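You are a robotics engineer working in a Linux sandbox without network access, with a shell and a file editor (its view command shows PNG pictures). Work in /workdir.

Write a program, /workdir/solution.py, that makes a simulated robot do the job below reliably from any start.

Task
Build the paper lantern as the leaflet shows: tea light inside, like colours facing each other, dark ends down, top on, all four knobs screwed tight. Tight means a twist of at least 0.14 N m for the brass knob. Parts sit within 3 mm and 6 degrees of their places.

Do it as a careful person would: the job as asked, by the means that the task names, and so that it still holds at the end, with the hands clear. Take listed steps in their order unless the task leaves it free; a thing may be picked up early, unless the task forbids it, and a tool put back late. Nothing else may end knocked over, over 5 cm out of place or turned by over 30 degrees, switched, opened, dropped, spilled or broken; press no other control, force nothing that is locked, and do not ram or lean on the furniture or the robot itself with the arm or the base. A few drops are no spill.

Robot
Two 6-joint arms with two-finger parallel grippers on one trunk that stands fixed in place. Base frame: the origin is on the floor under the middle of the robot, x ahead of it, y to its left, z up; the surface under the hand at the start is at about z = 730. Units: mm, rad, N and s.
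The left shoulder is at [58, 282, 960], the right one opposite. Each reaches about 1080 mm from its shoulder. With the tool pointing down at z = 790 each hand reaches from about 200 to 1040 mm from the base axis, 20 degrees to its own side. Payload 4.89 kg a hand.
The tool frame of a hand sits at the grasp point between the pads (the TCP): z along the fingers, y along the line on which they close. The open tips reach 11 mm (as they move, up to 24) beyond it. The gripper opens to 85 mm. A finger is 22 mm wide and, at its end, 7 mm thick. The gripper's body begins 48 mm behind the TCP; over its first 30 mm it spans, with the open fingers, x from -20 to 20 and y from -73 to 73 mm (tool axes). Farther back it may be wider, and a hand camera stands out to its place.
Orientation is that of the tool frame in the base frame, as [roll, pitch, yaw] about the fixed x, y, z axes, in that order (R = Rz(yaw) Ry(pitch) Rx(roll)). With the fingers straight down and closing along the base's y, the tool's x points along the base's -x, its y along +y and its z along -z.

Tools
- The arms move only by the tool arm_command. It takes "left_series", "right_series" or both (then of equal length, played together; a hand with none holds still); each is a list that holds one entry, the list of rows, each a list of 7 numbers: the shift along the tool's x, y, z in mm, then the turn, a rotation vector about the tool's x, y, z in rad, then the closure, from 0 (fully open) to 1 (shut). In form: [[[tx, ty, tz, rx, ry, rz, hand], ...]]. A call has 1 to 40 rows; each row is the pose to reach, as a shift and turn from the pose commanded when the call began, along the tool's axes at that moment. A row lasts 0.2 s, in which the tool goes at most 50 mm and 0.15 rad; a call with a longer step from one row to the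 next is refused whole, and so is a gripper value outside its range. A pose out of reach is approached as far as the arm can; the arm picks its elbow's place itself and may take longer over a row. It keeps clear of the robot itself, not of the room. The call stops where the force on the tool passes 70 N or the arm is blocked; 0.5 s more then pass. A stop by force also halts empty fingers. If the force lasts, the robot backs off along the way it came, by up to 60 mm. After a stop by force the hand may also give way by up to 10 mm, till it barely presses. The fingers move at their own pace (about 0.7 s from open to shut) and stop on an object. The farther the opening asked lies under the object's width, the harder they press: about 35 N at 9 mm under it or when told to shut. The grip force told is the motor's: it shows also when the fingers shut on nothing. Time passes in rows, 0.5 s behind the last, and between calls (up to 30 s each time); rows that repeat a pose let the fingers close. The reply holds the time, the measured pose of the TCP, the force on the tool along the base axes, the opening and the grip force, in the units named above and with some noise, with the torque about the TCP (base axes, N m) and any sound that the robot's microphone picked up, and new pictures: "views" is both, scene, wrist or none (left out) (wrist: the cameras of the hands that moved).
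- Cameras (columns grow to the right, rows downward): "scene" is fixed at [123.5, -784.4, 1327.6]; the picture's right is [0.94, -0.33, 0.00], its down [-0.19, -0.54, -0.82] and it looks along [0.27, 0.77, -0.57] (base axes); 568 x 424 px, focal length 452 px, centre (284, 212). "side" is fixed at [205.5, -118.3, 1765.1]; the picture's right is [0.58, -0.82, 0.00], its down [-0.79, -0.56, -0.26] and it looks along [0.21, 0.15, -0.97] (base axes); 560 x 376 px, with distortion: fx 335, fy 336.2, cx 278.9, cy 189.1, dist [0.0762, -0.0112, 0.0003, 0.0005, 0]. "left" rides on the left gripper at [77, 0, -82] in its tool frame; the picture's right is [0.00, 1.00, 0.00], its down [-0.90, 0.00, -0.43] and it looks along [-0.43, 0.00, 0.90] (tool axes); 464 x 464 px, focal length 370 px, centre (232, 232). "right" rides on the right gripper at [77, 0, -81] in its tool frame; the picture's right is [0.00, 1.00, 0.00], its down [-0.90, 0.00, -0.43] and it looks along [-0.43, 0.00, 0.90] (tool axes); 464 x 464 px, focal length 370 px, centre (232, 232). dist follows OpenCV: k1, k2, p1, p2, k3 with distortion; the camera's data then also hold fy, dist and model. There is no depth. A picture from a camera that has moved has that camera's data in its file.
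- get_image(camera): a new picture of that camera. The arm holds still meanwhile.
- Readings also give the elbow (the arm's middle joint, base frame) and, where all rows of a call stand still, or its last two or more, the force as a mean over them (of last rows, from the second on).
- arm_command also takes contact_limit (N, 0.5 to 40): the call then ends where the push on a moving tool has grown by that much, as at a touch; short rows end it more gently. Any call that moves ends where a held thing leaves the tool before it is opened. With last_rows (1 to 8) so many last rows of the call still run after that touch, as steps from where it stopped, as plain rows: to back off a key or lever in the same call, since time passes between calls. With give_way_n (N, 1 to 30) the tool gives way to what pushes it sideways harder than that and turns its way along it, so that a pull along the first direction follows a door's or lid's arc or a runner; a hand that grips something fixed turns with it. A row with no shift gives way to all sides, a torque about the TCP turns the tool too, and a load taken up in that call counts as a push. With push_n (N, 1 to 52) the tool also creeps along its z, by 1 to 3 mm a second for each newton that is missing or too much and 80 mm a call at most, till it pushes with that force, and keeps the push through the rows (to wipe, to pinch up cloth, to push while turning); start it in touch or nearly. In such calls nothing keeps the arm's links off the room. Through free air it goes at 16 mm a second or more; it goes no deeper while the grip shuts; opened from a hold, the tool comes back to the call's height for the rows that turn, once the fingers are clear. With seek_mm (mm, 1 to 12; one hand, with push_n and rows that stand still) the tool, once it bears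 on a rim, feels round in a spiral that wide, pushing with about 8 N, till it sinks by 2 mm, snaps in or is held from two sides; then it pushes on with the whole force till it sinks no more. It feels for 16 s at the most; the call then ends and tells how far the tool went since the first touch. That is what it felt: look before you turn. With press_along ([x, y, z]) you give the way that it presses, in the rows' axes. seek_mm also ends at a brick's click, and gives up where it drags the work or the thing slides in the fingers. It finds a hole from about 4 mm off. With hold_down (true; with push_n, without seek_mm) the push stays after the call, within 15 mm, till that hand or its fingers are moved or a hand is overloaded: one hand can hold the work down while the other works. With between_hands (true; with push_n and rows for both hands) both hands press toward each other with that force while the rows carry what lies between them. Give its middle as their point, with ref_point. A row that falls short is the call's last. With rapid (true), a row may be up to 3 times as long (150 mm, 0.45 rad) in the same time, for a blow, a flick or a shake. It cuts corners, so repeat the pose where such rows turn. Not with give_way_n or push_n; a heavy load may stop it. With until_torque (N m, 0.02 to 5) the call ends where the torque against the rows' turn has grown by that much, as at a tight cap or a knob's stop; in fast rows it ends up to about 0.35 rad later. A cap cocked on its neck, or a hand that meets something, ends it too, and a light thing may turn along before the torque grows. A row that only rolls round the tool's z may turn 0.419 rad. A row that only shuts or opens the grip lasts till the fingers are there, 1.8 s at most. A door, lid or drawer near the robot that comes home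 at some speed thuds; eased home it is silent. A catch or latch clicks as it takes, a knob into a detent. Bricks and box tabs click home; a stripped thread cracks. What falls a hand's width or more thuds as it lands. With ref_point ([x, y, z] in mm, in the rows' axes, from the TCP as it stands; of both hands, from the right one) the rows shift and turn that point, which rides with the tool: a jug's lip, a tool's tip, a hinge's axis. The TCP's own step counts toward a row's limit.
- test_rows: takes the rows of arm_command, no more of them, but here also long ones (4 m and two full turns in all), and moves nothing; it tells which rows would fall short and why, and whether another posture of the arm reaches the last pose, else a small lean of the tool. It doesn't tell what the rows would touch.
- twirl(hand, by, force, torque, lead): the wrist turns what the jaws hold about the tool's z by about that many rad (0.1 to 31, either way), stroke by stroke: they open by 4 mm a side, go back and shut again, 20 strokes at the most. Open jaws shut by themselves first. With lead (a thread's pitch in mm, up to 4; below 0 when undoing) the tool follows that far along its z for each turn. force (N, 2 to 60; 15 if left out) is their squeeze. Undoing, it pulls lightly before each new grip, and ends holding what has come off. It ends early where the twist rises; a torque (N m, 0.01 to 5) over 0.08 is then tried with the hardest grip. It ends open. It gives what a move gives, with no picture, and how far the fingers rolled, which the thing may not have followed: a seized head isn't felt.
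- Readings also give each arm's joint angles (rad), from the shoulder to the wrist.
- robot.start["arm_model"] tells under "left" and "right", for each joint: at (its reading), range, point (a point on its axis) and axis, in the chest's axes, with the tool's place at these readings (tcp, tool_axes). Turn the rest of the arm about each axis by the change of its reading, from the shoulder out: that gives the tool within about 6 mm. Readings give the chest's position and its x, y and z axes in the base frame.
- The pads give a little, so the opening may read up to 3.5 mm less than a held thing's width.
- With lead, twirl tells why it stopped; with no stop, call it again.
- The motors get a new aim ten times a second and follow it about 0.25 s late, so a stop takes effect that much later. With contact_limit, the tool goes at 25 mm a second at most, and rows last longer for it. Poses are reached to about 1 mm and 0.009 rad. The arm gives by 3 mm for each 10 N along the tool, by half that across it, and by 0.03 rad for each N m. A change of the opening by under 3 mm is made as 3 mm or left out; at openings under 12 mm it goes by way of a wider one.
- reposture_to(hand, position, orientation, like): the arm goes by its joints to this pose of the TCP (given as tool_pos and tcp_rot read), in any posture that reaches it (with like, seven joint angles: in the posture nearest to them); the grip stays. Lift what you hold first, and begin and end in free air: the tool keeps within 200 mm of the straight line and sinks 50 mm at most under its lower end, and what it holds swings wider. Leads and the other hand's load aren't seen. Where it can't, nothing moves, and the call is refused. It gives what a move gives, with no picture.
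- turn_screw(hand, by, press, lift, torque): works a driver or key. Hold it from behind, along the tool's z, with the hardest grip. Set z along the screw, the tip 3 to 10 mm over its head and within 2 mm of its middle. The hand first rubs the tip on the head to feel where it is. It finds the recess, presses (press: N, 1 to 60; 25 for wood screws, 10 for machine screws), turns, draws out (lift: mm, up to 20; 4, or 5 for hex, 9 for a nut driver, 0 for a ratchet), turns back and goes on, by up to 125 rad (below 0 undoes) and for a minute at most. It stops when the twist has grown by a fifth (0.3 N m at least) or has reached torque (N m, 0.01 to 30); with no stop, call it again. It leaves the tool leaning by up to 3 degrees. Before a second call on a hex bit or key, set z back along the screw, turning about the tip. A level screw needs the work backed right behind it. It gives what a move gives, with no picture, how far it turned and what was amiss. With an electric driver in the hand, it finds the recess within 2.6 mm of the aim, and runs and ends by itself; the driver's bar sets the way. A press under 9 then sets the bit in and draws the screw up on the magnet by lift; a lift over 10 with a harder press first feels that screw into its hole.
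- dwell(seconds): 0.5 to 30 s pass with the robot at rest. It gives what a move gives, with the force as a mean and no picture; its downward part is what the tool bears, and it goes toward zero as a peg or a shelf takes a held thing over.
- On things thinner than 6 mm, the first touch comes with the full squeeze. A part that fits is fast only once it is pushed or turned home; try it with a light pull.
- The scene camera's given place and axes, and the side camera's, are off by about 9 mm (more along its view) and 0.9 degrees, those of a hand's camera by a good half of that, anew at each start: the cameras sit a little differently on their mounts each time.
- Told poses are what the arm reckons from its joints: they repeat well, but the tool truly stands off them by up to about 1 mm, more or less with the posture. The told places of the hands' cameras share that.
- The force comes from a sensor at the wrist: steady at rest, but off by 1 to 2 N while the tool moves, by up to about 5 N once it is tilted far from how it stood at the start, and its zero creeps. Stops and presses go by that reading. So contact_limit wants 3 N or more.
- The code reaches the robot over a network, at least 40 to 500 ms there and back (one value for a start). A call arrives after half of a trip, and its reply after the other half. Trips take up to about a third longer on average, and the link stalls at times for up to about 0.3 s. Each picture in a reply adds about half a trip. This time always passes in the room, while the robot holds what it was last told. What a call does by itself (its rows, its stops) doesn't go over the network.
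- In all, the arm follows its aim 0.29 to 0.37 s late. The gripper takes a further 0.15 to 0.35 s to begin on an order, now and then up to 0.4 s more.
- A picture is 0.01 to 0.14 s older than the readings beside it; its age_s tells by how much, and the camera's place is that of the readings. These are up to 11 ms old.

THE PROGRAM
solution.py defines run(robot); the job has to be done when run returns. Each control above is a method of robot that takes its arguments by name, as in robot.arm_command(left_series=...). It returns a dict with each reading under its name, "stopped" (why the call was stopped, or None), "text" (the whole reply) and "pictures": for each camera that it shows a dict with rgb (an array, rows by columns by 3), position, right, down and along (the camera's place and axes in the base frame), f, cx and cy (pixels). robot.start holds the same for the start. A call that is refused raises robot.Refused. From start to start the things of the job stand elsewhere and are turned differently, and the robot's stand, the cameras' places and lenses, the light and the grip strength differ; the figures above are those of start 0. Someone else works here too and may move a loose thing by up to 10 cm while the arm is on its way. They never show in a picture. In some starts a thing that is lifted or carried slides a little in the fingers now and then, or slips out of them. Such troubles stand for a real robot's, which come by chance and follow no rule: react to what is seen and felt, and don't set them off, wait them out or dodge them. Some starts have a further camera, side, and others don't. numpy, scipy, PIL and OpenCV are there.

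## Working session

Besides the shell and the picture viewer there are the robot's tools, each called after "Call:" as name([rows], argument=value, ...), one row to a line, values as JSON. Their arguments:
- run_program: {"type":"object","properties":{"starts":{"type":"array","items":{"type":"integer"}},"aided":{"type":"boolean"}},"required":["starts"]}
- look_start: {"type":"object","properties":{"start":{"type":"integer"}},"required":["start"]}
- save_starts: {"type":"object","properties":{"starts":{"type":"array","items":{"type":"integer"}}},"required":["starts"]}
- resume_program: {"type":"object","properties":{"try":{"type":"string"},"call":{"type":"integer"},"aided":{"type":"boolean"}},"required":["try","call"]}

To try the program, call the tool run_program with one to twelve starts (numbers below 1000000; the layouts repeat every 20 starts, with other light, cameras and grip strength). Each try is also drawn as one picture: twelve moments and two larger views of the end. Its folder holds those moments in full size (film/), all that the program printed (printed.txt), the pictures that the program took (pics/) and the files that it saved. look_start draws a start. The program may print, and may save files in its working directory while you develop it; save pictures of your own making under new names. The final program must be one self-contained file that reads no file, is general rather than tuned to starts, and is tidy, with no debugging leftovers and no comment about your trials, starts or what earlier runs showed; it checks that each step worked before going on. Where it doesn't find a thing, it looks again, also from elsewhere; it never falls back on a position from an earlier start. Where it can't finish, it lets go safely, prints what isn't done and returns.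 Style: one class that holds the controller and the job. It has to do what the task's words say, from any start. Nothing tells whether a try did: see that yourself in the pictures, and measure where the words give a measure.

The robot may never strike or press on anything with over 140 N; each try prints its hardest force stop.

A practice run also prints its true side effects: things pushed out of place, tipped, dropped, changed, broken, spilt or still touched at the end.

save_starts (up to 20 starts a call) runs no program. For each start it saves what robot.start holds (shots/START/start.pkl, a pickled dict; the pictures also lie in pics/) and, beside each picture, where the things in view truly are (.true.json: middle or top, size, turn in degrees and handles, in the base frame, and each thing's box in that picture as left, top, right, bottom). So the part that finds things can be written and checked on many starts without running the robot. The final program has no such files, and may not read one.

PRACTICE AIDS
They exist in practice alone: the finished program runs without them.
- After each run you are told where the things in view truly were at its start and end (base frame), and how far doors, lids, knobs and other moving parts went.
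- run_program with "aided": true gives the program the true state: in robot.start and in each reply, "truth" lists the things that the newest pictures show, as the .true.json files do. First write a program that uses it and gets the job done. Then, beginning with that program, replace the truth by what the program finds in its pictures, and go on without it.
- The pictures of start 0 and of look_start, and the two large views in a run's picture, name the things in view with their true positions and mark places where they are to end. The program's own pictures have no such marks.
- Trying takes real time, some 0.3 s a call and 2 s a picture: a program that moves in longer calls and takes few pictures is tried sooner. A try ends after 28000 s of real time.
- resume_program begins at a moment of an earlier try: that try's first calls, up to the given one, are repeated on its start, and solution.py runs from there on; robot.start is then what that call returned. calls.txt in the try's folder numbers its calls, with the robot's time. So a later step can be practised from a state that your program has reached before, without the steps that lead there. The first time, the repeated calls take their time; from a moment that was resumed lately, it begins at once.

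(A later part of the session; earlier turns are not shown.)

View /workdir/v/a.png

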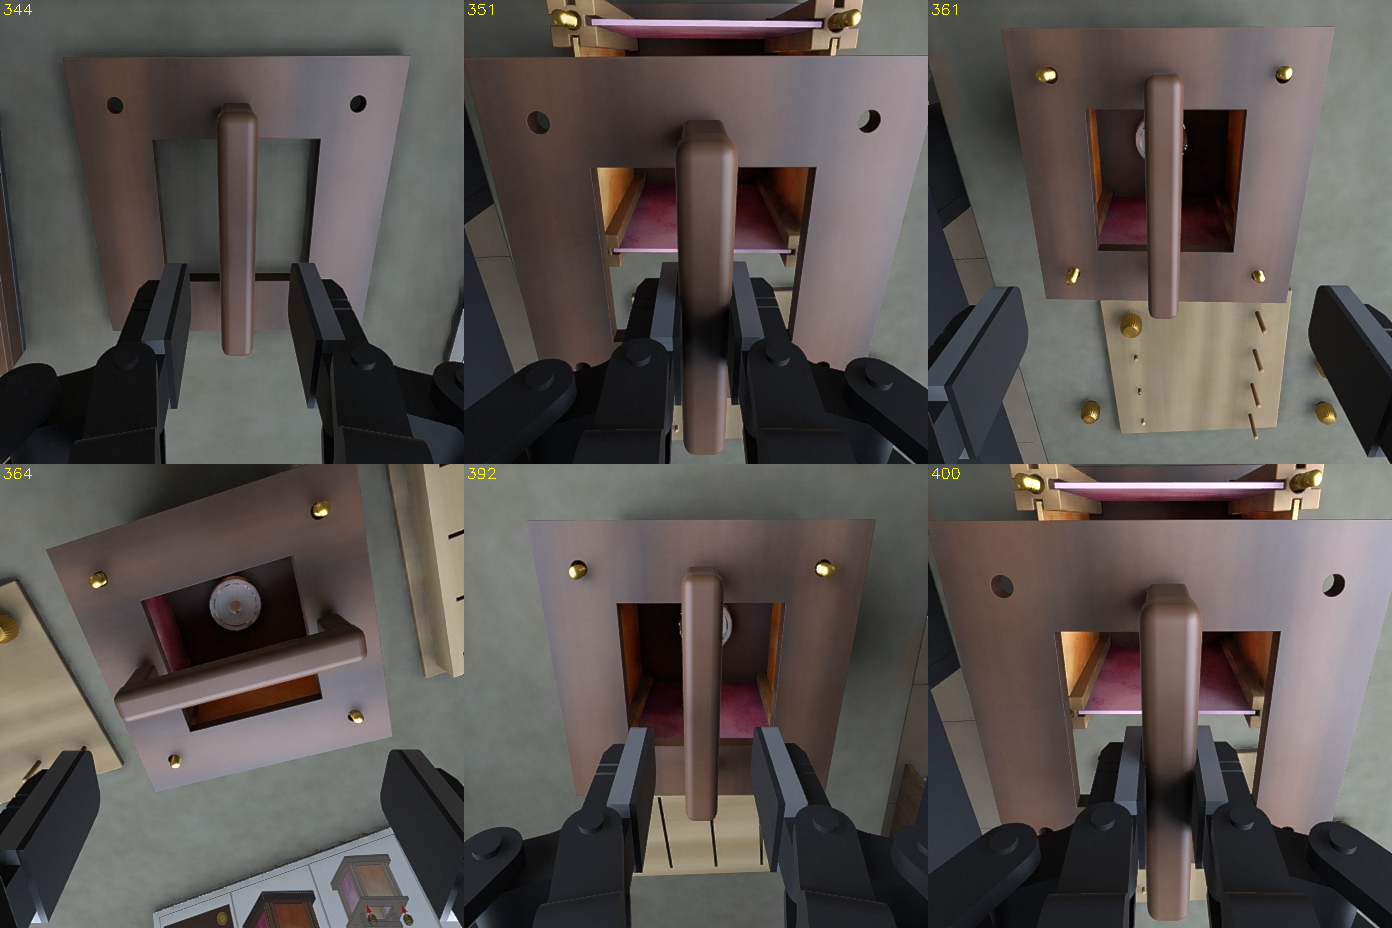

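```bash
cd /workdir && ls && wc -l src/*.py && cmp solution.py final_v3.py && echo same
```

```text
__pycache__
callof.py
cases.pkl
cl.py
dev.py
devtail.py
ed.py
ex1.py
ex10.py
ex2.py
ex3.py
ex4.py
ex5.py
ex6.py
ex6base.py
ex7.py
ex8.py
ex9.py
final_v1.py
final_v2.py
final_v3.py
fix2.py
fix3.py
fix4.py
fix6.pkl
fixlong.py
g1.py
g10.py
g11.py
g12.py
g13.py
g14.py
g15.py
g16.py
g2.py
g3.py
g4.py
g5.py
g6.py
g7.py
g8.py
g9.py
h1.py
h2.py
h3.py
h4.py
h5.py
h6.py
h7.py
h8.py
hunted.pkl
k1.py
k2.py
knobsets.pkl
lg.sh
lib.py
lint.py
mk.sh
mont.py
old1
old2
old3
old4
old5
old6
old7
old8
old9
pics
pl.py
pq.py
q1.py
q2.py
q3.py
q4.py
q5.py
q6.py
q7.py
q8.py
runs
sh.py
shots
sm.sh
solution.py
src
start0
t1.py
t10.py
t2.py
t3.py
t4.py
t5.py
t6.py
t7.py
t8.py
t9.py
v
x0.py
x1.py
x2.py
x3.py
x4.py
x5.py
    22 src/a_head.py
   138 src/b_geom.py
   219 src/c_parts.py
   272 src/d_vision.py
   126 src/e_things.py
   171 src/f_hunt.py
   226 src/g_plan.py
   910 src/h_ctl.py
  2084 total
same
```

```bash
cd /workdir && sed -n 1,420p src/h_ctl.py
```

```text
# -------------------------------------------------------------------------------------- the job

class Trouble(Exception):
    """Something didn't work out; it may be tried again."""


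class OutOfReach(Trouble):
    """This hand can't do it; the other one may."""


class LanternBuilder:
    """The controller of both arms, and the job. One hand works at a time; the other one is parked."""

    PARKED = {"left": hand_down(480, 450, 1080), "right": hand_down(480, -450, 1080)}
    OUTLOOKS = [(x, y) for x in (420, 620) for y in (0, -220, 220, -420, 420)]
    HOVER = 45.0
    SLIDE = 22.0
    SEATED = 3.0
    TRIES = 12
    HANDLINGS = 45
    TIGHT = 0.2

    def __init__(self, robot):
        self.robot = robot
        self.reply = robot.start
        self.arms = {hand: Record(hand=hand, aim=self.tool(hand), closure=0.0, table=TABLE_HEIGHT,
                                  mount=inverse(self.tool(hand)) @ camera_pose(robot.start["pictures"][hand]))
                     for hand in HANDS}
        self.arm = self.arms["right"]
        self.held = None
        self.lost = None
        self.lantern = upright(500, 0, TABLE_HEIGHT)
        self.built = [(BASE, shift())]
        self.things = []
        self.slots = dict.fromkeys(range(len(RACK_SLOTS)))
        self.front, self.back = 0.0, np.inf
        self.uses = Counter()
        self.tried_grasps = []
        self.homes = {}

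    # ---------------------------------------------------------------------------------- moving

    def tool(self, hand=None):
        hand = hand or self.arm.hand
        frame = shift(*self.reply[hand + "_tool_pos"])
        frame[:3, :3] = Rotation.from_euler("xyz", self.reply[hand + "_tcp_rot"]).as_matrix()
        return frame

    def opening(self):
        return self.reply[self.arm.hand + "_grip_width"]

    def series(self, frames):
        changes = [inverse(self.arm.aim) @ frame for frame in frames]
        rows = [[*map(float, change[:3, 3]), *map(float, turn_of(change)), self.arm.closure] for change in changes]
        return {self.arm.hand + "_series": [rows]}

    def drive(self, *goals, step=45.0, rest=0, **options):
        """Moves the tool in straight lines through the goals. Tells whether it got to the last one."""
        frames = []
        for start, goal in zip([self.arm.aim, *goals], goals):
            change = inverse(start) @ goal
            count = int(np.ceil(max(length(change[:3, 3]) / step, length(turn_of(change)) / 0.14, 1)))
            frames += [start @ pose(change[:3, 3] * share, turn_of(change) * share)
                       for share in np.arange(1, count + 1) / count]
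        frames += frames[-1:] * rest
        for first in range(0, len(frames), 40):
            chunk = frames[first:first + 40]
            self.reply = self.robot.arm_command(**self.series(chunk), **options)
            stopped = self.reply["stopped"] or ""
            arrived = not stopped and "out of reach" not in self.reply["text"]
            # The commanded pose isn't told; in free air the measured one scatters around it.
            share = 1.0 if not arrived else 0.0 if options else 0.25
            miss = inverse(chunk[-1]) @ self.tool()
            self.arm.aim = chunk[-1] @ pose(share * miss[:3, 3], share * turn_of(miss))
            if self.held and ("left the tool" in stopped or self.opening() < self.held.part.width / 2):
                raise Trouble(f"the {self.let_go().name} slipped out of the fingers")
            if not arrived:
                return False
        return True

    def feel(self, goal, limit, step=1.0):
        """Moves gently and stops at a touch. Tells whether the way was free."""
        return self.drive(goal, step=step, contact_limit=limit)

    def grip(self, opening):
        self.arm.closure = float(np.clip(1 - opening / FULL_OPENING, 0, 1))
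        self.drive(self.arm.aim, rest=2)

    def let_go(self):
        """Notes that the held part has left the hand, and where. Gives the part."""
        part, self.lost, self.held = self.held.part, self.tool() @ self.held.frame, None
        return part

    def load(self, tool):
        return solids_of(self.held.part, tool @ self.held.frame) if self.held else []

    def body(self, tool, opening):
        return [(tool, hand_blocks(opening)), wrist_solid(tool, self.own_side())]

    def room(self, tool, opening, points):
        return min(clearance(*solid, points) for solid in self.body(tool, opening))

    def scenery(self, but=None):
        """The solids of the lantern and of the loose things."""
        things = [thing for thing in self.things if thing is not but]
        return [*self.lantern_solids(), *(solid for thing in things for solid in solids_of(thing.part, thing.frame))]

    def lantern_solids(self, frame=None):
        return solids_of(assembly(self.built), self.lantern if frame is None else frame)

    def crossing_height(self, start, goal):
        """The TCP height at which the hand and its load get across between two poses, however they turn."""
        hand = np.vstack([skin([*self.body(tool, self.opening()), *self.load(tool)], 60) - tool[:3, 3]
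                          for tool in (start, goal)])
        points = np.vstack([skin(self.scenery(), 30), (*start[:2, 3], self.arm.table + HANDLE_HEIGHT)])
        way, offsets = (goal - start)[:2, 3], points[:, :2] - start[:2, 3]
        away = length(offsets - np.outer(np.clip(offsets @ way / (way @ way + 1e-6), 0, 1), way))
        below = away[:, None] < length(hand[:, :2]) + 30
        return np.max(points[:, 2:] - hand[:, 2], where=below, initial=0) + self.SLIDE

    def route(self, goal):
        """Up, across and down."""
        start = self.arm.aim
        height = max(self.crossing_height(start, goal), start[2, 3], goal[2, 3])
        up, over = at_height(start, height), at_height(goal, height)
        return [up, halfway(up, over), over, goal]

    def can_reach(self, goal, *onward):
        return "every row is in reach" in self.robot.test_rows(**self.series([*self.route(goal), *onward]))["text"]

    def travel(self, goal):
        if not self.drive(*self.route(goal), rest=2) and (self.reply["stopped"] or apart(self.tool(), goal) > 15):
            raise Trouble("the arm was stopped on its way")

    def park(self):
        self.travel(self.PARKED[self.arm.hand])

    def use(self, hand):
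        if hand != self.arm.hand:
            self.park()
            self.arm = self.arms[hand]
            self.lantern = at_height(self.lantern, self.arm.table)

    # ---------------------------------------------------------------------------------- seeing

    def shoot(self):
        picture = self.robot.get_image(camera=self.arm.hand)["pictures"][self.arm.hand]
        return make_shot(picture, self.tool(), self.opening(), self.arm.mount)

    def look(self, target, height, yaw=0.0, lean=CAMERA_LEAN):
        """A picture of target with the camera this high over the table, and with the lean nearest to
        the given one that the arm reaches."""
        for change in (0, -0.2, 0.2, -0.45, 0.4, -0.7):
            distance = (self.arm.table + height - target[2]) / np.cos(lean + change - CAMERA_LEAN)
            tool = viewpoint(target, distance, yaw, lean + change)
            if self.can_reach(tool):
                self.travel(tool)
                return self.shoot()
        raise OutOfReach("the camera doesn't reach the place")

    def look_around(self, target, distance, count, but=None):
        """Pictures of target from sides as different as there is room for, from about this far."""
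        self.arm.closure = 0.0
        points, screens = self.obstacles(target), self.scenery(but)
        options = []
        for more in (1, 1.3, 1.7, 2.2):
            for lean in (0, 0.45, -0.3, 0.8):
                for yaw in np.arange(-3, 4) * 0.7:
                    tool = viewpoint(target, distance * more, yaw, lean)
                    eye = apply(tool, CAMERA_PLACE)
                    cost = more + 0.4 * abs(lean) + 0.03 * abs(yaw) + 2 * hidden(eye, target[None], screens)[0]
                    options.append(Record(tool=tool, way=unit(eye - target), cost=cost))
        shots, ways = [], []
        while options and len(shots) < count:
            option = min(options, key=lambda o: o.cost - 1.5 * min([0.7, *(length(o.way - way) for way in ways)]))
            options.remove(option)
            if self.room(option.tool, FULL_OPENING, points) > 12 and self.can_reach(option.tool):
                if self.drive(*self.route(option.tool), rest=2):
                    shots.append(self.shoot())
                    ways.append(option.way)
                elif self.reply["stopped"]:
                    raise Trouble("the arm was stopped on its way")
        if len(shots) < 2:
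            raise OutOfReach("the camera doesn't reach the place")
        return shots

    def outlooks(self, near):
        """Places all over this hand's part of the table, beginning with near."""
        places = sorted(self.OUTLOOKS, key=lambda place: length(np.subtract(place, near[:2])))
        return [np.array((x, y, self.arm.table)) for x, y in [near[:2], *places] if y * self.own_side() > -250]

    def survey(self, near):
        """Pictures of the table from high up."""
        if not self.held:
            self.arm.closure = 0.0
        for place in self.outlooks(near):
            with suppress(Trouble):
                yield self.look(place, 465)

    def own_side(self):
        return 1 if self.arm.hand == "left" else -1

    def beside_lantern(self):
        return self.lantern[:3, 3] + (0, 225 * self.own_side(), 0)

    def scan(self, shot, part, z, **options):
        """The fits of a level part anywhere in a picture, the best first."""
        middle = on_plane(shot, shot.centre, z)
        return find(shot, part, z, middle, 0.65 * length(middle - shot.camera[:3, 3]), **options)

    def calibrate(self):
        """Finds the base, and from several views of it the camera's true mount and the table's height."""
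        for shot in self.survey(self.lantern[:3, 3]):
            rough = find_base(shot, on_plane(shot, shot.centre, TABLE_HEIGHT), 280)
            if rough is not None:
                break
        else:
            raise Trouble("the base wasn't found")
        self.lantern, shots, frames = at_height(rough, TABLE_HEIGHT), [], []
        for yaw, lean, y, height in ((0, CAMERA_LEAN, 0, 340), (1.5, 0, 0, 312), (0, 0, 70, 312),
                                     (0, -0.3, 0, 275), (0, 0, -70, 312), (-1.5, 0, 0, 312)):
            shots.append(self.look(self.lantern[:3, 3] + (0, y, 50), height, yaw, lean))
            frames.append(find_base(shots[-1], rough[:3, 3], 35, yaw_of(rough), 0.08))
            if frames[-1] is None:
                raise Trouble("the base was lost from view")
        mount_fix, base, supports = solve_mount(shots, frames)
        if min(supports) < 0.65:
            raise Trouble("the views of the base disagree")
        self.arm.mount, self.arm.table, self.lantern = self.arm.mount @ mount_fix, base[2, 3], base

    def sight_lantern(self, shot):
        """Refines the lantern's pose. Tells whether it is about where it was."""
        screens = self.load(shot.tool)
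        whole = fit([shot], assembly(self.built), self.lantern, [3, 3, 0, 0, 0, 0.03], 8, screens)
        if whole.support < 0.5:
            return False
        screens += self.lantern_solids(whole.frame)[1:]
        self.lantern = fit([shot], BASE, whole.frame, [0.5, 0.5, 0, 0, 0, 0.006], 2.5, screens).frame
        return True

    def find_lantern(self):
        for shot in self.survey(self.lantern[:3, 3]):
            fits = self.scan(shot, assembly(self.built), self.arm.table, yaw=yaw_of(self.lantern),
                             screens=self.load(shot.tool))
            if fits and fits[0].support > 0.55:
                self.lantern = upright(*fits[0].frame[:2, 3], self.arm.table, yaw_of(fits[0].frame))
                return
        raise Trouble("the lantern wasn't found")

    def spot_rack(self, shot):
        """The rack's pose if the picture shows it. A find may be off by a slot, so its neighbours are tried too."""
        rack, guesses = rack_with(self.slots), [thing.frame for thing in self.known(RACK)]
        finds = self.scan(shot, rack, self.arm.table, yaw=yaw_of(guesses[0]) if guesses else -np.pi / 2)
        guesses += [found.frame @ shift(y=k * SLOT_PITCH) for found in finds[:2] for k in (0, -1, 1)]
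        fits = [fit([shot], rack, at_height(guess, self.arm.table), [3, 3, 0.3, 0, 0, 0.05], 5.5) for guess in guesses]
        best = max(fits, key=lambda result: result.count, default=None)
        if not best or best.support < 0.68 or best.count < 0.5 * len(rack.marks):
            return None
        self.things = [thing for thing in self.things if thing.part is not RACK] + [loose(RACK, best.frame)]
        return best.frame

    def read_rack(self):
        """Finds the rack and tells its panels' colours apart, in a view that shows their like faces."""
        sightings = map(self.spot_rack, self.survey(self.beside_lantern()))
        rack = next((rack for rack in sightings if rack is not None), None)
        if rack is None:
            raise Trouble("the panel rack wasn't found")
        shot = self.look(rack[:3, 3] + (0, 0, 80), 340, wrap(yaw_of(rack) + np.pi / 2, np.pi), -0.05)
        rack = self.spot_rack(shot)
        if rack is None or min(settle([shot], head_of(PANEL), rack @ slot).support for slot in RACK_SLOTS) < 0.45:
            raise Trouble("the panels aren't all in view")
        screens = solids_of(rack_with(self.slots), rack)
        tints = np.array([panel_tint(shot, rack @ slot, screens) for slot in RACK_SLOTS])
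        if not np.diff(np.sort(tints))[1] > 0.03 or np.isnan(tints).any():
            raise Trouble("the panels' colours aren't clear")
        self.slots = dict(enumerate(np.where(tints > np.median(tints), "orange", "pink")))
        self.note(shot, PANEL)

    def spot(self, shot, part):
        """The loose parts of one kind that a picture shows standing, or any knobs."""
        table = self.arm.table
        if part is KNOB:
            frames = [shift(*middle) @ shift(z=-KNOB.waist) for middle in brass_spots(shot, table + KNOB.waist)]
        elif part is PANEL:
            rack = self.spot_rack(shot)
            return [] if rack is None else [loose(PANEL, rack @ RACK_SLOTS[slot], colour, slot=slot)
                                            for slot, colour in self.slots.items()]
        else:
            fits = self.scan(shot, part, table + BOARD_HEIGHT * (part in (LIGHT, POST)), count=4 + 12 * (part is POST))
            frames = [result.frame for result in fits if result.support > 0.6 and result.count > 0.4 * len(part.marks)]
        things = []
        for frame in frames:
            if part is not HOLDER:
                frame = along_ray(shot, part, frame, self.ground(frame[:3, 3]) - frame[2, 3])
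            if self.in_view(shot, part, frame) and all(length((frame - t.frame)[:3, 3]) > 15 for t in things):
                things.append(loose(part, frame))
        return things

    def ground(self, point):
        """The height of the table at a point, or of the holder's board."""
        on_board = any(gap(thing.frame, HOLDER.solids[0][1], [(*point[:2], self.arm.table)]) < 2
                       for thing in self.known(HOLDER))
        return self.arm.table + BOARD_HEIGHT * on_board

    def in_view(self, shot, part, frame):
        """Whether a place is in the picture, beside the lantern and not hidden by it."""
        tall = BASE_HEIGHT if len(self.built) < 3 else WALL_HEIGHT + 30
        return visible(shot, middle_of(part, frame)[None], [(self.lantern, np.array([block(68, 68, -5, tall)]))], 15)[0]

    def note(self, shot, part):
        """Brings the list of loose things up to date for one kind of part; gives those that were seen."""
        seen = self.spot(shot, part)
        self.things = seen + [thing for thing in self.things if thing.part is not part or not (
            self.in_view(shot, part, thing.frame) or any(length((thing.frame - s.frame)[:3, 3]) < 15 for s in seen))]
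        return seen

    def note_bounds(self):
        """Notes the top, which is the farthest part, and the table's front edge."""
        if not any(self.note(shot, TOP) for shot in self.survey(self.lantern[:3, 3] + (170, 0, 0))):
            raise Trouble("the top wasn't found")
        self.back = max(self.known(TOP)[0].frame[0, 3], self.lantern[0, 3]) + 90
        self.front = table_front(self.look(self.lantern[:3, 3] - (150, 0, 0), 400, 0, 0.1), self.lantern)

    def take_stock(self):
        """Notes the holder and what stands on it and around it."""
        for shot in self.survey(self.beside_lantern()):
            for part in (HOLDER, LIGHT, POST, KNOB):
                self.note(shot, part)
            holders, posts = self.known(HOLDER), self.known(POST)
            if holders and posts:
                if apply(inverse(holders[0].frame), posts[0].frame[:3, 3])[1] < 0:
                    holders[0].frame = holders[0].frame @ spin(z=np.pi)
                return
        raise Trouble("the holder with the posts wasn't found")

    def known(self, part, colour=None):
        things = [thing for thing in self.things if thing.part is part and thing.colour == colour]
        return sorted(things, key=lambda thing: length((thing.frame - self.lantern)[:2, 3]))

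    def refresh(self, shots):
        """Follows the large things, with what stands on them, to where the pictures show them."""
        self.lantern = find_again(shots, assembly(self.built), self.lantern, ())
        for thing in [thing for thing in self.things if thing.part in LARGE]:
            before, thing.frame = thing.frame, find_again(shots, thing.part, thing.frame, self.scenery(thing))
            for rider in self.things:
                if rider.part not in LARGE and gap(before, thing.part.solids[0][1], [rider.frame[:3, 3]]) < 3:
                    rider.frame = thing.frame @ inverse(before) @ rider.frame

    def hunt(self, step, before, distance):
        """Seeks a step's part around its pose before, however it lies. Gives it with the pictures, or None."""
        part, table = step.part, self.arm.table
        self.things = [thing for thing in self.things if not thing.fallen]
        shots = self.look_around(np.append(middle_of(part, before)[:2], table + 20), distance, 4)
        self.refresh(shots)
        self.homes = {thing.part: thing.frame for thing in self.things if thing.part in (RACK, HOLDER)} | self.homes
        room = [block(500, 900, 0, 400, (self.back + 500, 0)), block(500, 900, -5, 1, (self.front - 500, 0))]
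        seen = find_fallen(shots, part, table, before, [*self.scenery(), (shift(z=table), np.array(room))])
        if seen.support < 0.63:
            return None
        self.things.append(loose(part, seen.frame, step.colour, fallen=True))
        self.lost = seen.frame
        return self.things[-1], shots

    def look_up(self, step):
        """Seeks a step's part where one was noted, and then all over. Gives it with a picture, or None."""
        survey = self.survey(self.arm.aim[:3, 3])
        for _ in range(20):
            things = self.known(step.part, step.colour)
            if not things:
                shot = next(survey, None)
                if shot is None:
                    break
                self.note(shot, step.part)
                continue
            head = apply(things[0].frame, (0, 0, step.part.height))
            self.things.remove(things[0])
            with suppress(OutOfReach):
                shot = self.look(head, max(head[2] - self.arm.table + 255, 325))
                for thing in self.note(shot, step.part):
                    if thing.colour == step.colour and length(thing.frame[:2, 3] - head[:2]) < 25:
                        return thing, [shot]
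        return None

    def locate(self, step):
        found = self.lost is not None and (self.hunt(step, self.lost, 380) or self.hunt(step, self.lost, 290))
        if not found:
            self.lost = None
            found = self.look_up(step)
        for place in self.outlooks(self.lantern[:3, 3]):
            with suppress(OutOfReach):
                found = found or self.hunt(step, shift(*place), 380)
        if not found:
            raise OutOfReach(f"no {step.part.name} was found")
        return found

    def sight_load(self, shot):
        """Measures how the part sits in the fingers, and how far it has slid down in them."""
        part, frame = self.held.part, shot.tool @ self.held.frame
        if part is PANEL:
            frame = fit([shot], part, frame, [0, 0.3, 0, 0.002, 0, 0.002], 2.5, pivot=part.waist).frame
            slide = panel_offsets(shot, frame)[1]
            frame = frame @ shift(z=-slide * (slide > 2))
        else:
            spread = [0.7, 0.4, 2, 0.005, 0.01 * (part is not LIGHT), 0.005 * (part.period > 0)]
            fits = [fit([shot], part, shift(z=-slide) @ frame, spread, 5.5, pivot=part.waist)
                    for slide in np.arange(0, part.height / 4 + 10, 2.5)]
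            frame = max(fits, key=lambda result: result.support + 0.05 * (result is fits[0])).frame
        self.held.frame = inverse(shot.tool) @ frame

    # --------------------------------------------------------------------------------- picking

    def obstacles(self, place, but=None):
        """Points on all that the hand has to keep clear of near a place. The room beyond the parts isn't known."""
        far = max(self.back - 75, place[0] + 45)
        beyond = [(far + 0.35 * z, y, self.arm.table + z) for y in range(-600, 601, 20) for z in range(0, 280, 20)]
        points = np.vstack([skin([*self.scenery(but), (shift(), STAND)], 6), beyond])
        return points[(points[:, 2] > self.ground(place) + 3) & (length(points[:, :2] - place[:2]) < 450)]
```

```bash
cd /workdir && sed -n 420,910p src/h_ctl.py
```

```text
    def plan_grasp(self, thing):
        """The best way to take a part for which the hand has room and reach; None if there is none."""
        part, middle = thing.part, middle_of(thing.part, thing.frame)
        points, ground = self.obstacles(middle, thing), self.ground(middle)
        ways = pinches(thing.frame, ground) if part is PANEL and thing.fallen else grasps(part, thing.frame, ground)

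        def roomy():
            for grasp in sorted(ways, key=lambda grasp: grasp.cost):
                grasp.room = min(self.room(grasp.tool @ shift(z=-z), part.width + spare, points)
                                 for z, spare in ((0, SPARE), (0, 0), (self.HOVER, SPARE)))
                if grasp.room > 0.5:
                    yield grasp

        def drawback(grasp):
            repeats = sum(apart(grasp.tool, tool) < 12 for tool in self.tried_grasps)
            return grasp.cost + 2 * repeats - grasp.room / 12 - min(grasp.room, 6) / 4

        candidates, too_far = roomy(), []
        while batch := sorted(islice(candidates, 40), key=drawback):
            for grasp in batch:
                if sum(grasp.tool[:3, 2] @ way > 0.985 for way in too_far) < 4:
                    if self.can_reach(grasp.tool @ shift(z=-self.HOVER), grasp.tool @ shift(z=4)):
                        return grasp
                    too_far.append(grasp.tool[:3, 2])
        return None

    def close_in(self, thing, shots):
        """Measures a part, hovers over it and measures it again. Gives the way to take it, if there is one."""
        part, screens = thing.part, self.scenery(thing)
        if part is KNOB:
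            shots = self.look_around(middle_of(part, thing.frame), 150, 3, thing)
            thing.frame = knob_pose(shots, middle_of(part, thing.frame), screens)
        grasp = self.plan_grasp(thing)
        if grasp:
            self.arm.closure = 1 - (part.width + SPARE) / FULL_OPENING
            self.travel(grasp.tool @ shift(z=-self.HOVER))
            shot = self.shoot()
            seen = examine([*shots, shot], part, thing.frame, screens)
            if seen.support < 0.4 or support(shot, part, seen.frame, screens) < 0.3:
                self.things.remove(thing)
                raise Trouble(f"the {part.name} is no longer where it was")
            change, thing.frame = seen.frame @ inverse(thing.frame), seen.frame
            grasp.tool, grasp.frame = change @ grasp.tool, change @ grasp.frame
        return grasp

    def close_on(self, part, frame, direct):
        """Closes the fingers on a part, which they centre and square up. Direct: it can be mounted as it is held."""
        self.grip(0)
        if not -min(3.5, part.width / 2) < self.opening() - part.width < 3.5:
            raise Trouble(f"the fingers didn't close on the {part.name}")
        frame = inverse(self.tool()) @ frame
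        x, _, z = apply(frame, (0, 0, part.waist))
        slant = np.arctan2(frame[0, 2], frame[2, 2])
        self.held = Record(part=part, frame=shift(x, 0, z) @ spin(y=slant) @ shift(z=-part.waist), direct=direct)

    def take_hold(self, part, grasp):
        """Comes in along the fingers and closes them."""
        self.drive(grasp.tool @ shift(z=-self.HOVER + 5), step=15)
        self.feel(grasp.tool @ shift(z=2), 5, step=4)
        if length((self.tool() - grasp.tool)[:3, 3]) > 5:
            raise Trouble(f"the fingers met something on the way to the {part.name}")
        self.drive(self.arm.aim @ shift(z=-2))
        self.close_on(part, grasp.frame, grasp.direct)

    def draw_out(self):
        goal = self.arm.aim @ shift(z=-36)
        if not any(self.feel(goal, limit, step=5) for limit in (8, 15)):
            self.release()
            raise Trouble("the part is stuck")

    def release(self):
        """Opens the fingers and withdraws them."""
        if self.held:
            self.let_go()
        self.grip(self.opening() + 12)
        self.drive(self.arm.aim @ shift(z=-self.HOVER), step=10, rest=2)

    def free_places(self):
        """Places on the table, the best first: with room around them, near the hand, and not yet tried."""
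        grid = level_grid(self.lantern[:3, 3], 330, 30, self.arm.table).reshape(-1, 3)
        taken = length(grid[:, None, :2] - skin(self.scenery(), 12)[:, :2]).min(axis=1)
        room = np.min([taken, grid[:, 0] - self.front, self.back - grid[:, 0]], axis=0)
        repeats = sum(length(grid[:, :2] - tool[:2, 3]) < 45 for tool in self.tried_grasps)
        order = np.argsort(0.1 * length(grid - self.arm.aim[:3, 3]) + 10 * repeats - np.minimum(room, 90))
        return grid[order[room[order] > 25]]

    def set_down(self):
        """Lowers the held part onto a free place, where the hand also has room for the next grip, and reach
        to spare. Gives the place."""
        part, frame = self.held.part, self.held.frame
        rest = rest_pose(part, frame)
        for spot in self.free_places():
            points = self.obstacles(spot)
            places = [upright(*spot, yaw) for yaw in np.arange(12) * np.pi / 6]
            for place in sorted(places, key=lambda place: strain(place @ rest)):
                tools = [place @ tool for tool in (shift(z=self.SLIDE) @ rest, rest, next_grip(part, frame))]
                if (all(map(within_wrist, tools)) and gap(tools[1] @ frame, part.solids[0][1], points) > 10
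                        and all(self.room(tool, part.width + SPARE, points) > 10 for tool in tools)
                        and self.can_reach(*tools, *(shift(*at) @ tools[2] for at in circle(20, 0, count=4)[:, :3]))):
                    self.travel(tools[0])
                    self.feel(shift(z=-12) @ tools[1], 3)
                    return place
        raise Trouble(f"there is no room to put the {part.name} down")

    def shift_grip(self):
        """Stands the held panel on an edge and moves the parted fingers along it, toward the middle of its head."""
        panel, grip = rest_pose(PANEL, self.held.frame) @ self.held.frame, next_grip(PANEL, self.held.frame)
        place = self.set_down()
        self.let_go()
        self.grip(13)
        self.drive(place @ grip, step=4, rest=2)
        self.close_on(PANEL, place @ panel, stands(panel))
        if self.held.direct:
            shot = self.shoot()
            self.held.frame = self.held.frame @ shift(panel_offsets(shot, shot.tool @ self.held.frame)[0])
        self.draw_out()

    def begin_stroke(self, thing, ways, moves):
        """Sets the finger tips down in one of the ways, from which the hand has room and reach for many of the
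        moves. Gives the tool's poses for these; none if there is no such way."""
        points = self.obstacles(middle_of(thing.part, thing.frame), thing) - (0, 0, 3)

        def roomy():
            for way in sorted(ways, key=lambda way: way.cost):
                way.path = list(takewhile(lambda tool: within_wrist(tool) and self.room(tool, way.opening, points) > 2,
                                          moves @ way.tool))
                if len(way.path) >= min(len(moves), 5):
                    yield way

        for way in sorted(islice(roomy(), 80), key=lambda way: way.cost - 4 * len(way.path) / len(moves))[:10]:
            if self.can_reach(shift(z=self.SLIDE) @ way.tool, *way.path):
                self.arm.closure = 1 - way.opening / FULL_OPENING
                self.travel(shift(z=self.SLIDE) @ way.tool)
                self.feel(shift(z=-2.5) @ way.tool, 3, step=1.5)
                if thing.fallen:
                    self.lost = moves[len(way.path) - 1] @ thing.frame
                return list(moves[:len(way.path)] @ self.arm.aim)
        return []

    def slide(self, thing, moves):
        """Presses on a flat thing and drags it by these moves, as far as there is room. Tells whether it could."""
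        tools = self.begin_stroke(thing, presses(thing.part, thing.frame, abs(yaw_of(moves[-1]))), moves)
        if tools:
            self.drive(*tools[:1] * 3, *tools, step=5, rest=1, push_n=13, press_along=list(-tools[0][2, :3]))
            self.arm.aim = self.tool()
            self.drive(shift(z=self.SLIDE) @ self.arm.aim, step=6)
        return bool(tools)

    def shove(self, thing, moves):
        """Pushes a part straight on by these moves, as far as there is room. Tells whether it could."""
        tools = self.begin_stroke(thing, shoves(thing.part, thing.frame, moves[-1][:3, 3], self.arm.table), moves)
        if tools:
            self.feel(shift(z=0.4) @ tools[-1], 5, step=3)
            back = shift(*(-4 * unit(moves[-1][:3, 3]))) @ self.arm.aim
            self.drive(back, shift(z=self.SLIDE) @ back, step=6)
        return bool(tools)

    def lay_flat(self, thing):
        """Pushes a tilted panel off what it rests on. Where it is wedged in, the rack is drawn back a little.
        Tells whether it could."""
        middle, fixed = middle_of(PANEL, thing.frame), self.lantern_solids()
        ways = list(ways_down(thing.frame, skin(fixed, 4), skin(self.scenery(thing)[len(fixed):], 4), self.front))
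        for way in ways:
            way.name = (*np.round(middle[:2] / 25), way.number // 2)
        for rack in self.known(RACK):
            away = (rack.frame - self.lantern)[:3, 3]
            if length(middle - rack.frame[:3, 3]) < 170 and length(rack.frame[:3, 3] - self.homes[RACK][:3, 3]) < 30:
                ways.append(Record(name=rack, moves=straight(away, 45), cost=60))
        for way in sorted(ways, key=lambda way: way.cost + 40 * self.uses[way.name]):
            if self.slide(way.name, way.moves) if way.name in self.things else self.shove(thing, way.moves):
                self.uses[way.name] += 1
                return True
        return False

    def plan_tipping(self, site, run_up, points):
        """The tool poses that tip up a panel at a site and the panel's move, if the hand has room and reach."""
        for side, turn in product((-1, 1), (0, np.pi)):
            tools, move = tipping(site.span, side)
            on_top, behind = shift(run_up - 32, 0, PANEL.width) @ tools[0], shift(run_up) @ tools[0]
            tools = site.foot @ np.array([on_top, behind, *tools]) @ spin(z=turn)
            if (all(within_wrist(tool) and self.room(tool, TIPPING_OPENING, points) > 4 for tool in tools[1::2])
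                    and self.can_reach(shift(z=12) @ tools[0], *tools[1::2])):
                return tools, site.foot @ move @ shift(-WALL_GAP) @ inverse(site.foot) @ site.moves[-1]
        return None

    def raise_panel(self, thing):
        """Tips up a flat panel against a wall and takes it, or slides it toward one. Tells whether it could."""
        walls = [*self.known(RACK), *self.known(HOLDER), loose(BASE, self.lantern)]
        way_to = slide_ways(thing.frame, self.scenery(thing), self.front, self.back)
        sites = [site for site in wall_sites(thing.frame, walls, way_to) if self.uses[site.wall] < 3]
        for site in sorted(sites, key=lambda site: site.cost + 100 * self.uses[site.wall]):
            corners = apply(inverse(site.foot), skin(solids_of(PANEL, thing.frame), 200))
            run_up, askew = corners[:, 0].max() - site.span + 12, abs(yaw_of(site.moves[-1]))
            there = 5 < run_up < 55 and abs(corners[:, 1].mean()) < 10 and askew < 0.4
            plan = self.plan_tipping(site, run_up if there else 20, self.obstacles(site.foot[:3, 3], thing))
            if plan and there:
                self.uses[site.wall] += 1 if askew < 0.15 else 0.4
                self.tip_up(thing, *plan, askew < 0.15)
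                return True
            if plan and self.slide(thing, site.moves[:28]):
                return True
        return False

    def tip_up(self, thing, tools, move, square):
        """Feels how high a flat panel lies and pushes it to the wall, over the table's edge if need be. If it lay
        square to the wall, the hand goes on through the poses and takes the raised edge."""
        self.arm.closure = 1 - TIPPING_OPENING / FULL_OPENING
        self.travel(shift(z=12) @ tools[0])
        self.feel(shift(z=-4) @ tools[0], 3)
        on_top, behind, at_wall, *tools = shift(z=self.tool()[2, 3] - tools[0][2, 3]) @ tools
        self.drive(shift(z=5) @ on_top, shift(z=7) @ behind, step=6)
        self.feel(behind, 3)
        while not self.feel(at_wall, 12, step=3) and length((self.tool() - at_wall)[:2, 3]) > 9:
            if self.tool()[2, 3] > on_top[2, 3]:
                raise Trouble("the way to the wall is blocked")
            at_wall = shift(z=0.8) @ at_wall
            self.drive(shift(z=0.8) @ self.arm.aim)
        if square:
            self.things.remove(thing)
            self.drive(*tools, step=7, rest=2)
            self.close_on(PANEL, move @ thing.frame, False)
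            self.draw_out()
        else:
            self.drive(shift(z=3) @ behind, step=6)

    def take(self, step):
        """Takes a step's part in any way, or slides it to where it can be taken."""
        thing, shots = self.locate(step)
        if self.slots.pop(thing.slot, None):
            self.lost = thing.frame
        grasp, middle = self.close_in(thing, shots), middle_of(thing.part, thing.frame)
        self.lost, thing.fallen = thing.frame, True
        if grasp:
            self.things.remove(thing)
            self.tried_grasps.append(grasp.tool)
            self.take_hold(thing.part, grasp)
            self.draw_out()
            return
        if thing.part is PANEL:
            flat = middle[2] < self.arm.table + 3.6
            moved = not stands(thing.frame) and (self.raise_panel(thing) if flat else self.lay_flat(thing))
        else:
            ways = ways_out(thing.part, thing.frame, self.obstacles(middle, thing))
            moved = any(self.shove(thing, moves) for moves in ways[:8] if apply(moves[-1], middle)[0] > self.front + 30)
        if not moved:
            raise OutOfReach(f"there is no way to take the {thing.part.name}")

    def fetch(self, step):
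        """Gets a step's part into the hand along its axis, by way of the table where need be."""
        while not (self.held and self.held.direct):
            step.handlings += 1
            if step.handlings > self.HANDLINGS:
                raise Trouble(f"the {step.part.name} couldn't be stood up")
            if not self.held:
                self.take(step)
            elif step.part is PANEL:
                self.shift_grip()
            else:
                self.set_down()
                self.release()

    # --------------------------------------------------------------------------------- mounting

    def tool_for(self, frame):
        return frame @ inverse(self.held.frame)

    def height_over(self, seat):
        return (self.tool() @ self.held.frame)[2, 3] - seat[2, 3]

    def seat_of(self, step):
        """A step's seat, turned among its like turns so that the camera is near the robot's side."""
        seat = self.lantern @ step.seat
        return seat @ spin(z=wrap(yaw_of(seat) + 0.3, step.part.period or np.pi / 2) - 0.3 - yaw_of(seat))

    def line_up(self, step):
        """Brings the part over its seat and measures both. Gives the picture."""
        for _ in range(3):
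            seat = self.seat_of(step)
            outward = -np.sign(apply(inverse(seat), self.lantern[:3, 3])[1])
            self.travel(self.tool_for(seat @ shift(*np.multiply(step.part.peek, (1, outward, 1)))))
            shot = self.shoot()
            self.sight_load(shot)
            if self.sight_lantern(shot):
                return shot
            self.find_lantern()
        raise Trouble("the seat isn't in view")

    def lower(self, frame, depth, limit):
        """Lowers the part to depth below a pose or to a touch, which comes early if it has slid in the
        fingers. Gives its height over the pose."""
        above = self.tool_for(shift(z=self.SLIDE) @ frame)
        self.drive(above, step=15, rest=1)
        error = above @ inverse(self.tool())
        if length((apply(error, frame[:3, 3]) - frame[:3, 3])[:2]) > 0.7:
            self.drive(shift(z=3) @ error @ self.arm.aim, error @ self.arm.aim, step=1.5, rest=1, contact_limit=3)
        self.feel(shift(z=-self.SLIDE - depth) @ self.arm.aim, limit)
        return self.height_over(frame)

    def enter_rods(self, step, radius):
        """Lowers a part onto the tips of its rods, feeling around within radius. Gives the seat if it went on."""
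        for x, y in [(0, 0), *circle(radius, 0, count=6)[:6 * (radius > 0), :2]]:
            seat = self.seat_of(step) @ shift(x, y)
            if self.lower(at_height(seat, self.arm.table + ROD_HEIGHT), 8, 5) < -3:
                return seat
            self.drive(shift(z=8) @ self.arm.aim, step=3)
        return None

    def groove_mouth(self, step, shot):
        """The middle between the heads of the two grooves that take a panel, each post as it really stands."""
        seat, grooves = self.seat_of(step), []
        for x in (50, -50):
            post = seat @ shift(x, 0, SOCKET_FLOOR - BASE_HEIGHT)
            screens = [solid for solid in self.lantern_solids() if length((solid[0] - post)[:3, 3]) > 5]
            screens += self.load(shot.tool)
            post = fit([shot], POST, post, [0.7, 0.7, 0.5, 0.003, 0.003, 0.05], 3.5, screens).frame
            grooves.append(apply(post, (-np.sign(x) * 7.4, 0, POST_HEIGHT)))
        across = grooves[0] - grooves[1]
        return upright(*np.mean(grooves, axis=0)[:2], self.arm.table + WALL_HEIGHT, np.arctan2(across[1], across[0]))

    def enter_grooves(self, step, shot):
        """Lowers a panel into its grooves, one corner first, so that each corner can be felt in by itself."""
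        mouth, best, lowest = self.groove_mouth(step, shot), np.zeros(3), np.inf

        def panel(offsets, z):
            first, second, along = offsets
            return mouth @ upright(along, (first + second) / 2, z, (first - second) / PANEL_SPANS[1])

        for nudge in [np.zeros(3), *(size * way for size in (0.6, -0.6, 1.2, -1.2) for way in np.diag((1, 1, 2.5)))]:
            height = self.lower(panel(best + nudge, 0) @ spin(y=0.045), 6, 3)
            if height < -4.5:
                ends = apply(inverse(mouth) @ self.tool() @ self.held.frame, [(44, 0, 0), (-44, 0, 0)])
                offsets = (*ends[:, 1], best[2] + nudge[2])
                self.feel(self.tool_for(panel(offsets, -18)), 5)
                if self.height_over(mouth) < -12:
                    return panel(offsets, BASE_HEIGHT - WALL_HEIGHT)
            if height < lowest - 2:
                best, lowest = best + nudge, height
            self.drive(shift(z=11) @ self.arm.aim, step=3)
        return None

    def slide_home(self, seat):
        """Slides the held part down until it bears on something, and lets go."""
        for limit in (5, 7):
            if self.height_over(seat) > self.SLIDE + 2:
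                self.feel(self.tool_for(shift(z=self.SLIDE) @ seat), limit, step=4)
        if self.height_over(seat) > 2 * self.SLIDE:
            raise Trouble(f"the {self.held.part.name} is stuck on its way down")
        for limit in (4, 7):
            if self.height_over(seat) > self.SEATED:
                self.feel(at_height(self.arm.aim, self.tool_for(seat)[2, 3] - 5), limit)
        self.release()

    def screw_tight(self):
        """Turns a knob until the twist rises, and once more to see that it stays. If it has slid in the
        fingers, they take it deeper after the first turn."""
        slid = self.held.frame[2, 3] - KNOB.grip
        self.let_go()
        for turn in (6.5, *[31] * 8):
            self.reply = self.robot.twirl(hand=self.arm.hand, by=turn, lead=THREAD_PITCH, torque=self.TIGHT)
            self.arm.aim = self.tool()
            if "rose to the torque" in (self.reply["stopped"] or "") and abs(self.reply["fingers rolled"]) < 1:
                return self.release()
            if slid > 1.5:
                self.feel(self.arm.aim @ shift(z=slid), 4)
                slid = 0
        raise Trouble("the knob doesn't come tight")

    def enter(self, step):
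        """Brings the held part to where it only has to go straight down. Gives its seat."""
        for radius in (0, 1.2, 2.2):
            shot = self.line_up(step)
            if step.part is LIGHT:
                seat = self.seat_of(step)
                self.lower(seat, -8, 4)
            else:
                seat = self.enter_grooves(step, shot) if step.part is PANEL else self.enter_rods(step, radius)
            if seat is not None:
                return seat
        self.held.direct = False
        raise Trouble(f"the {step.part.name} doesn't go in")

    def sight_seat(self, step):
        """How high the step's part stands over its seat; None if it isn't there."""
        part, seat = step.part, self.seat_of(step)
        head, yaw = apply(seat, (0, 0, part.height)), yaw_of(seat)
        self.arm.closure = 0.0
        height = max(head[2] - self.arm.table, ROD_HEIGHT) + 140
        shots = [self.look(head, height, turn, 0) for turn in (yaw, yaw - np.sign(yaw) * 1.3)]
        self.sight_lantern(shots[0])
        spread, screens = [0.6, 0.6, 2, 0, 0, 0.1 * (part.period > 0)], self.lantern_solids()
        starts = [*(shift(y=y) for y in (0, -1, 1)), *(shift(z=z) for z in np.arange(4, min(part.height, 60), 4))]
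        fits = [fit(shots, head_of(part), self.seat_of(step) @ start, spread, 3.5, screens) for start in starts]
        heights = np.array([result.frame[2, 3] for result in fits]) - seat[2, 3]
        scores = np.array([result.support for result in fits]) + 0.07 * (np.abs(heights) < self.SEATED)
        return heights[scores.argmax()] if scores.max() > 0.62 else None

    def resume(self, step, height):
        """Takes hold of a part that stands high over its seat."""
        frame = shift(z=height) @ self.seat_of(step)
        tool = frame @ shift(z=step.part.grip) @ spin(y=np.pi)
        self.arm.closure = 1 - (step.part.width + SPARE) / FULL_OPENING
        self.travel(tool @ shift(z=-self.HOVER))
        self.take_hold(step.part, Record(frame=frame, tool=tool, direct=True))

    # ---------------------------------------------------------------------------------- the job

    def back_off(self):
        """Lifts the hand straight out of the work; an empty hand opens first."""
        height = self.crossing_height(self.arm.aim, self.arm.aim)
        if self.arm.aim[2, 3] < height:
            if not self.held:
                self.grip(min(self.opening() + 12, FULL_OPENING))
            self.drive(at_height(self.arm.aim, height), step=6)

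    def persist(self, action, *arguments):
        for remaining in reversed(range(self.TRIES)):
            try:
                return action(*arguments)
            except Trouble as trouble:
                print(f"{trouble}; {'trying again' if remaining else 'giving up'}")
                with suppress(Trouble):
                    self.back_off()
                if not remaining:
                    raise

    def carry_out(self, step):
        """One try at a step. A part that an earlier try left over its seat is taken up there."""
        self.use(step.hand)
        height = self.sight_seat(step) if step.begun and not self.held else None
        if height is None:
            try:
                self.fetch(step)
            except OutOfReach:
                step.hand = HANDS[1 - HANDS.index(step.hand)]
                raise
            step.begun = True
            seat = self.enter(step)
        elif height > self.SEATED or step.part is KNOB:
            self.resume(step, height)
            seat = self.seat_of(step)
        if self.held:
            self.screw_tight() if step.part is KNOB else self.slide_home(seat)
            height = self.sight_seat(step)
        if height is None or height > self.SEATED:
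            raise Trouble(f"the {step.part.name} isn't down on its seat")
        self.lost, self.tried_grasps = None, []
        self.built.append((step.part, step.seat))

    def put_back(self, part):
        """Slides the rack or the holder back if it was shoved aside for a fallen part."""
        self.use("left" if part is RACK else "right")
        self.things = [thing for thing in self.things if thing.part in (RACK, HOLDER)]
        for thing, _ in product(self.known(part), range(3)):
            self.refresh(self.look_around(thing.frame[:3, 3], 380, 2))
            way = (self.homes[part] - thing.frame)[:3, 3]
            turn = wrap(yaw_of(self.homes[part]) - yaw_of(thing.frame), np.pi)
            if length(way) < 30 and abs(turn) < 0.3:
                return
            self.slide(thing, np.array([shift(*(thing.frame[:3, 3] + share * way)) @ spin(z=share * turn)
                                        @ shift(*-thing.frame[:3, 3]) for share in np.linspace(0, 1, 12)]))
        print(f"The {part.name} couldn't be put back.")

    def build(self):
        steps = leaflet()
        try:
            self.use("left")
            for action in (self.calibrate, self.read_rack, self.note_bounds):
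                self.persist(action)
            self.use("right")
            for action in (self.calibrate, self.take_stock):
                self.persist(action)
            while steps:
                self.persist(self.carry_out, steps[0])
                steps.pop(0)
            print("The lantern is built.")
            for part in self.homes:
                with suppress(Trouble):
                    self.put_back(part)
        except Trouble:
            print("Not done:", ", ".join(step.part.name for step in steps))
            if self.held:
                with suppress(Trouble):
                    self.set_down()
                    self.release()
        with suppress(Trouble):
            self.park()


def run(robot):
    LanternBuilder(robot).build()
```

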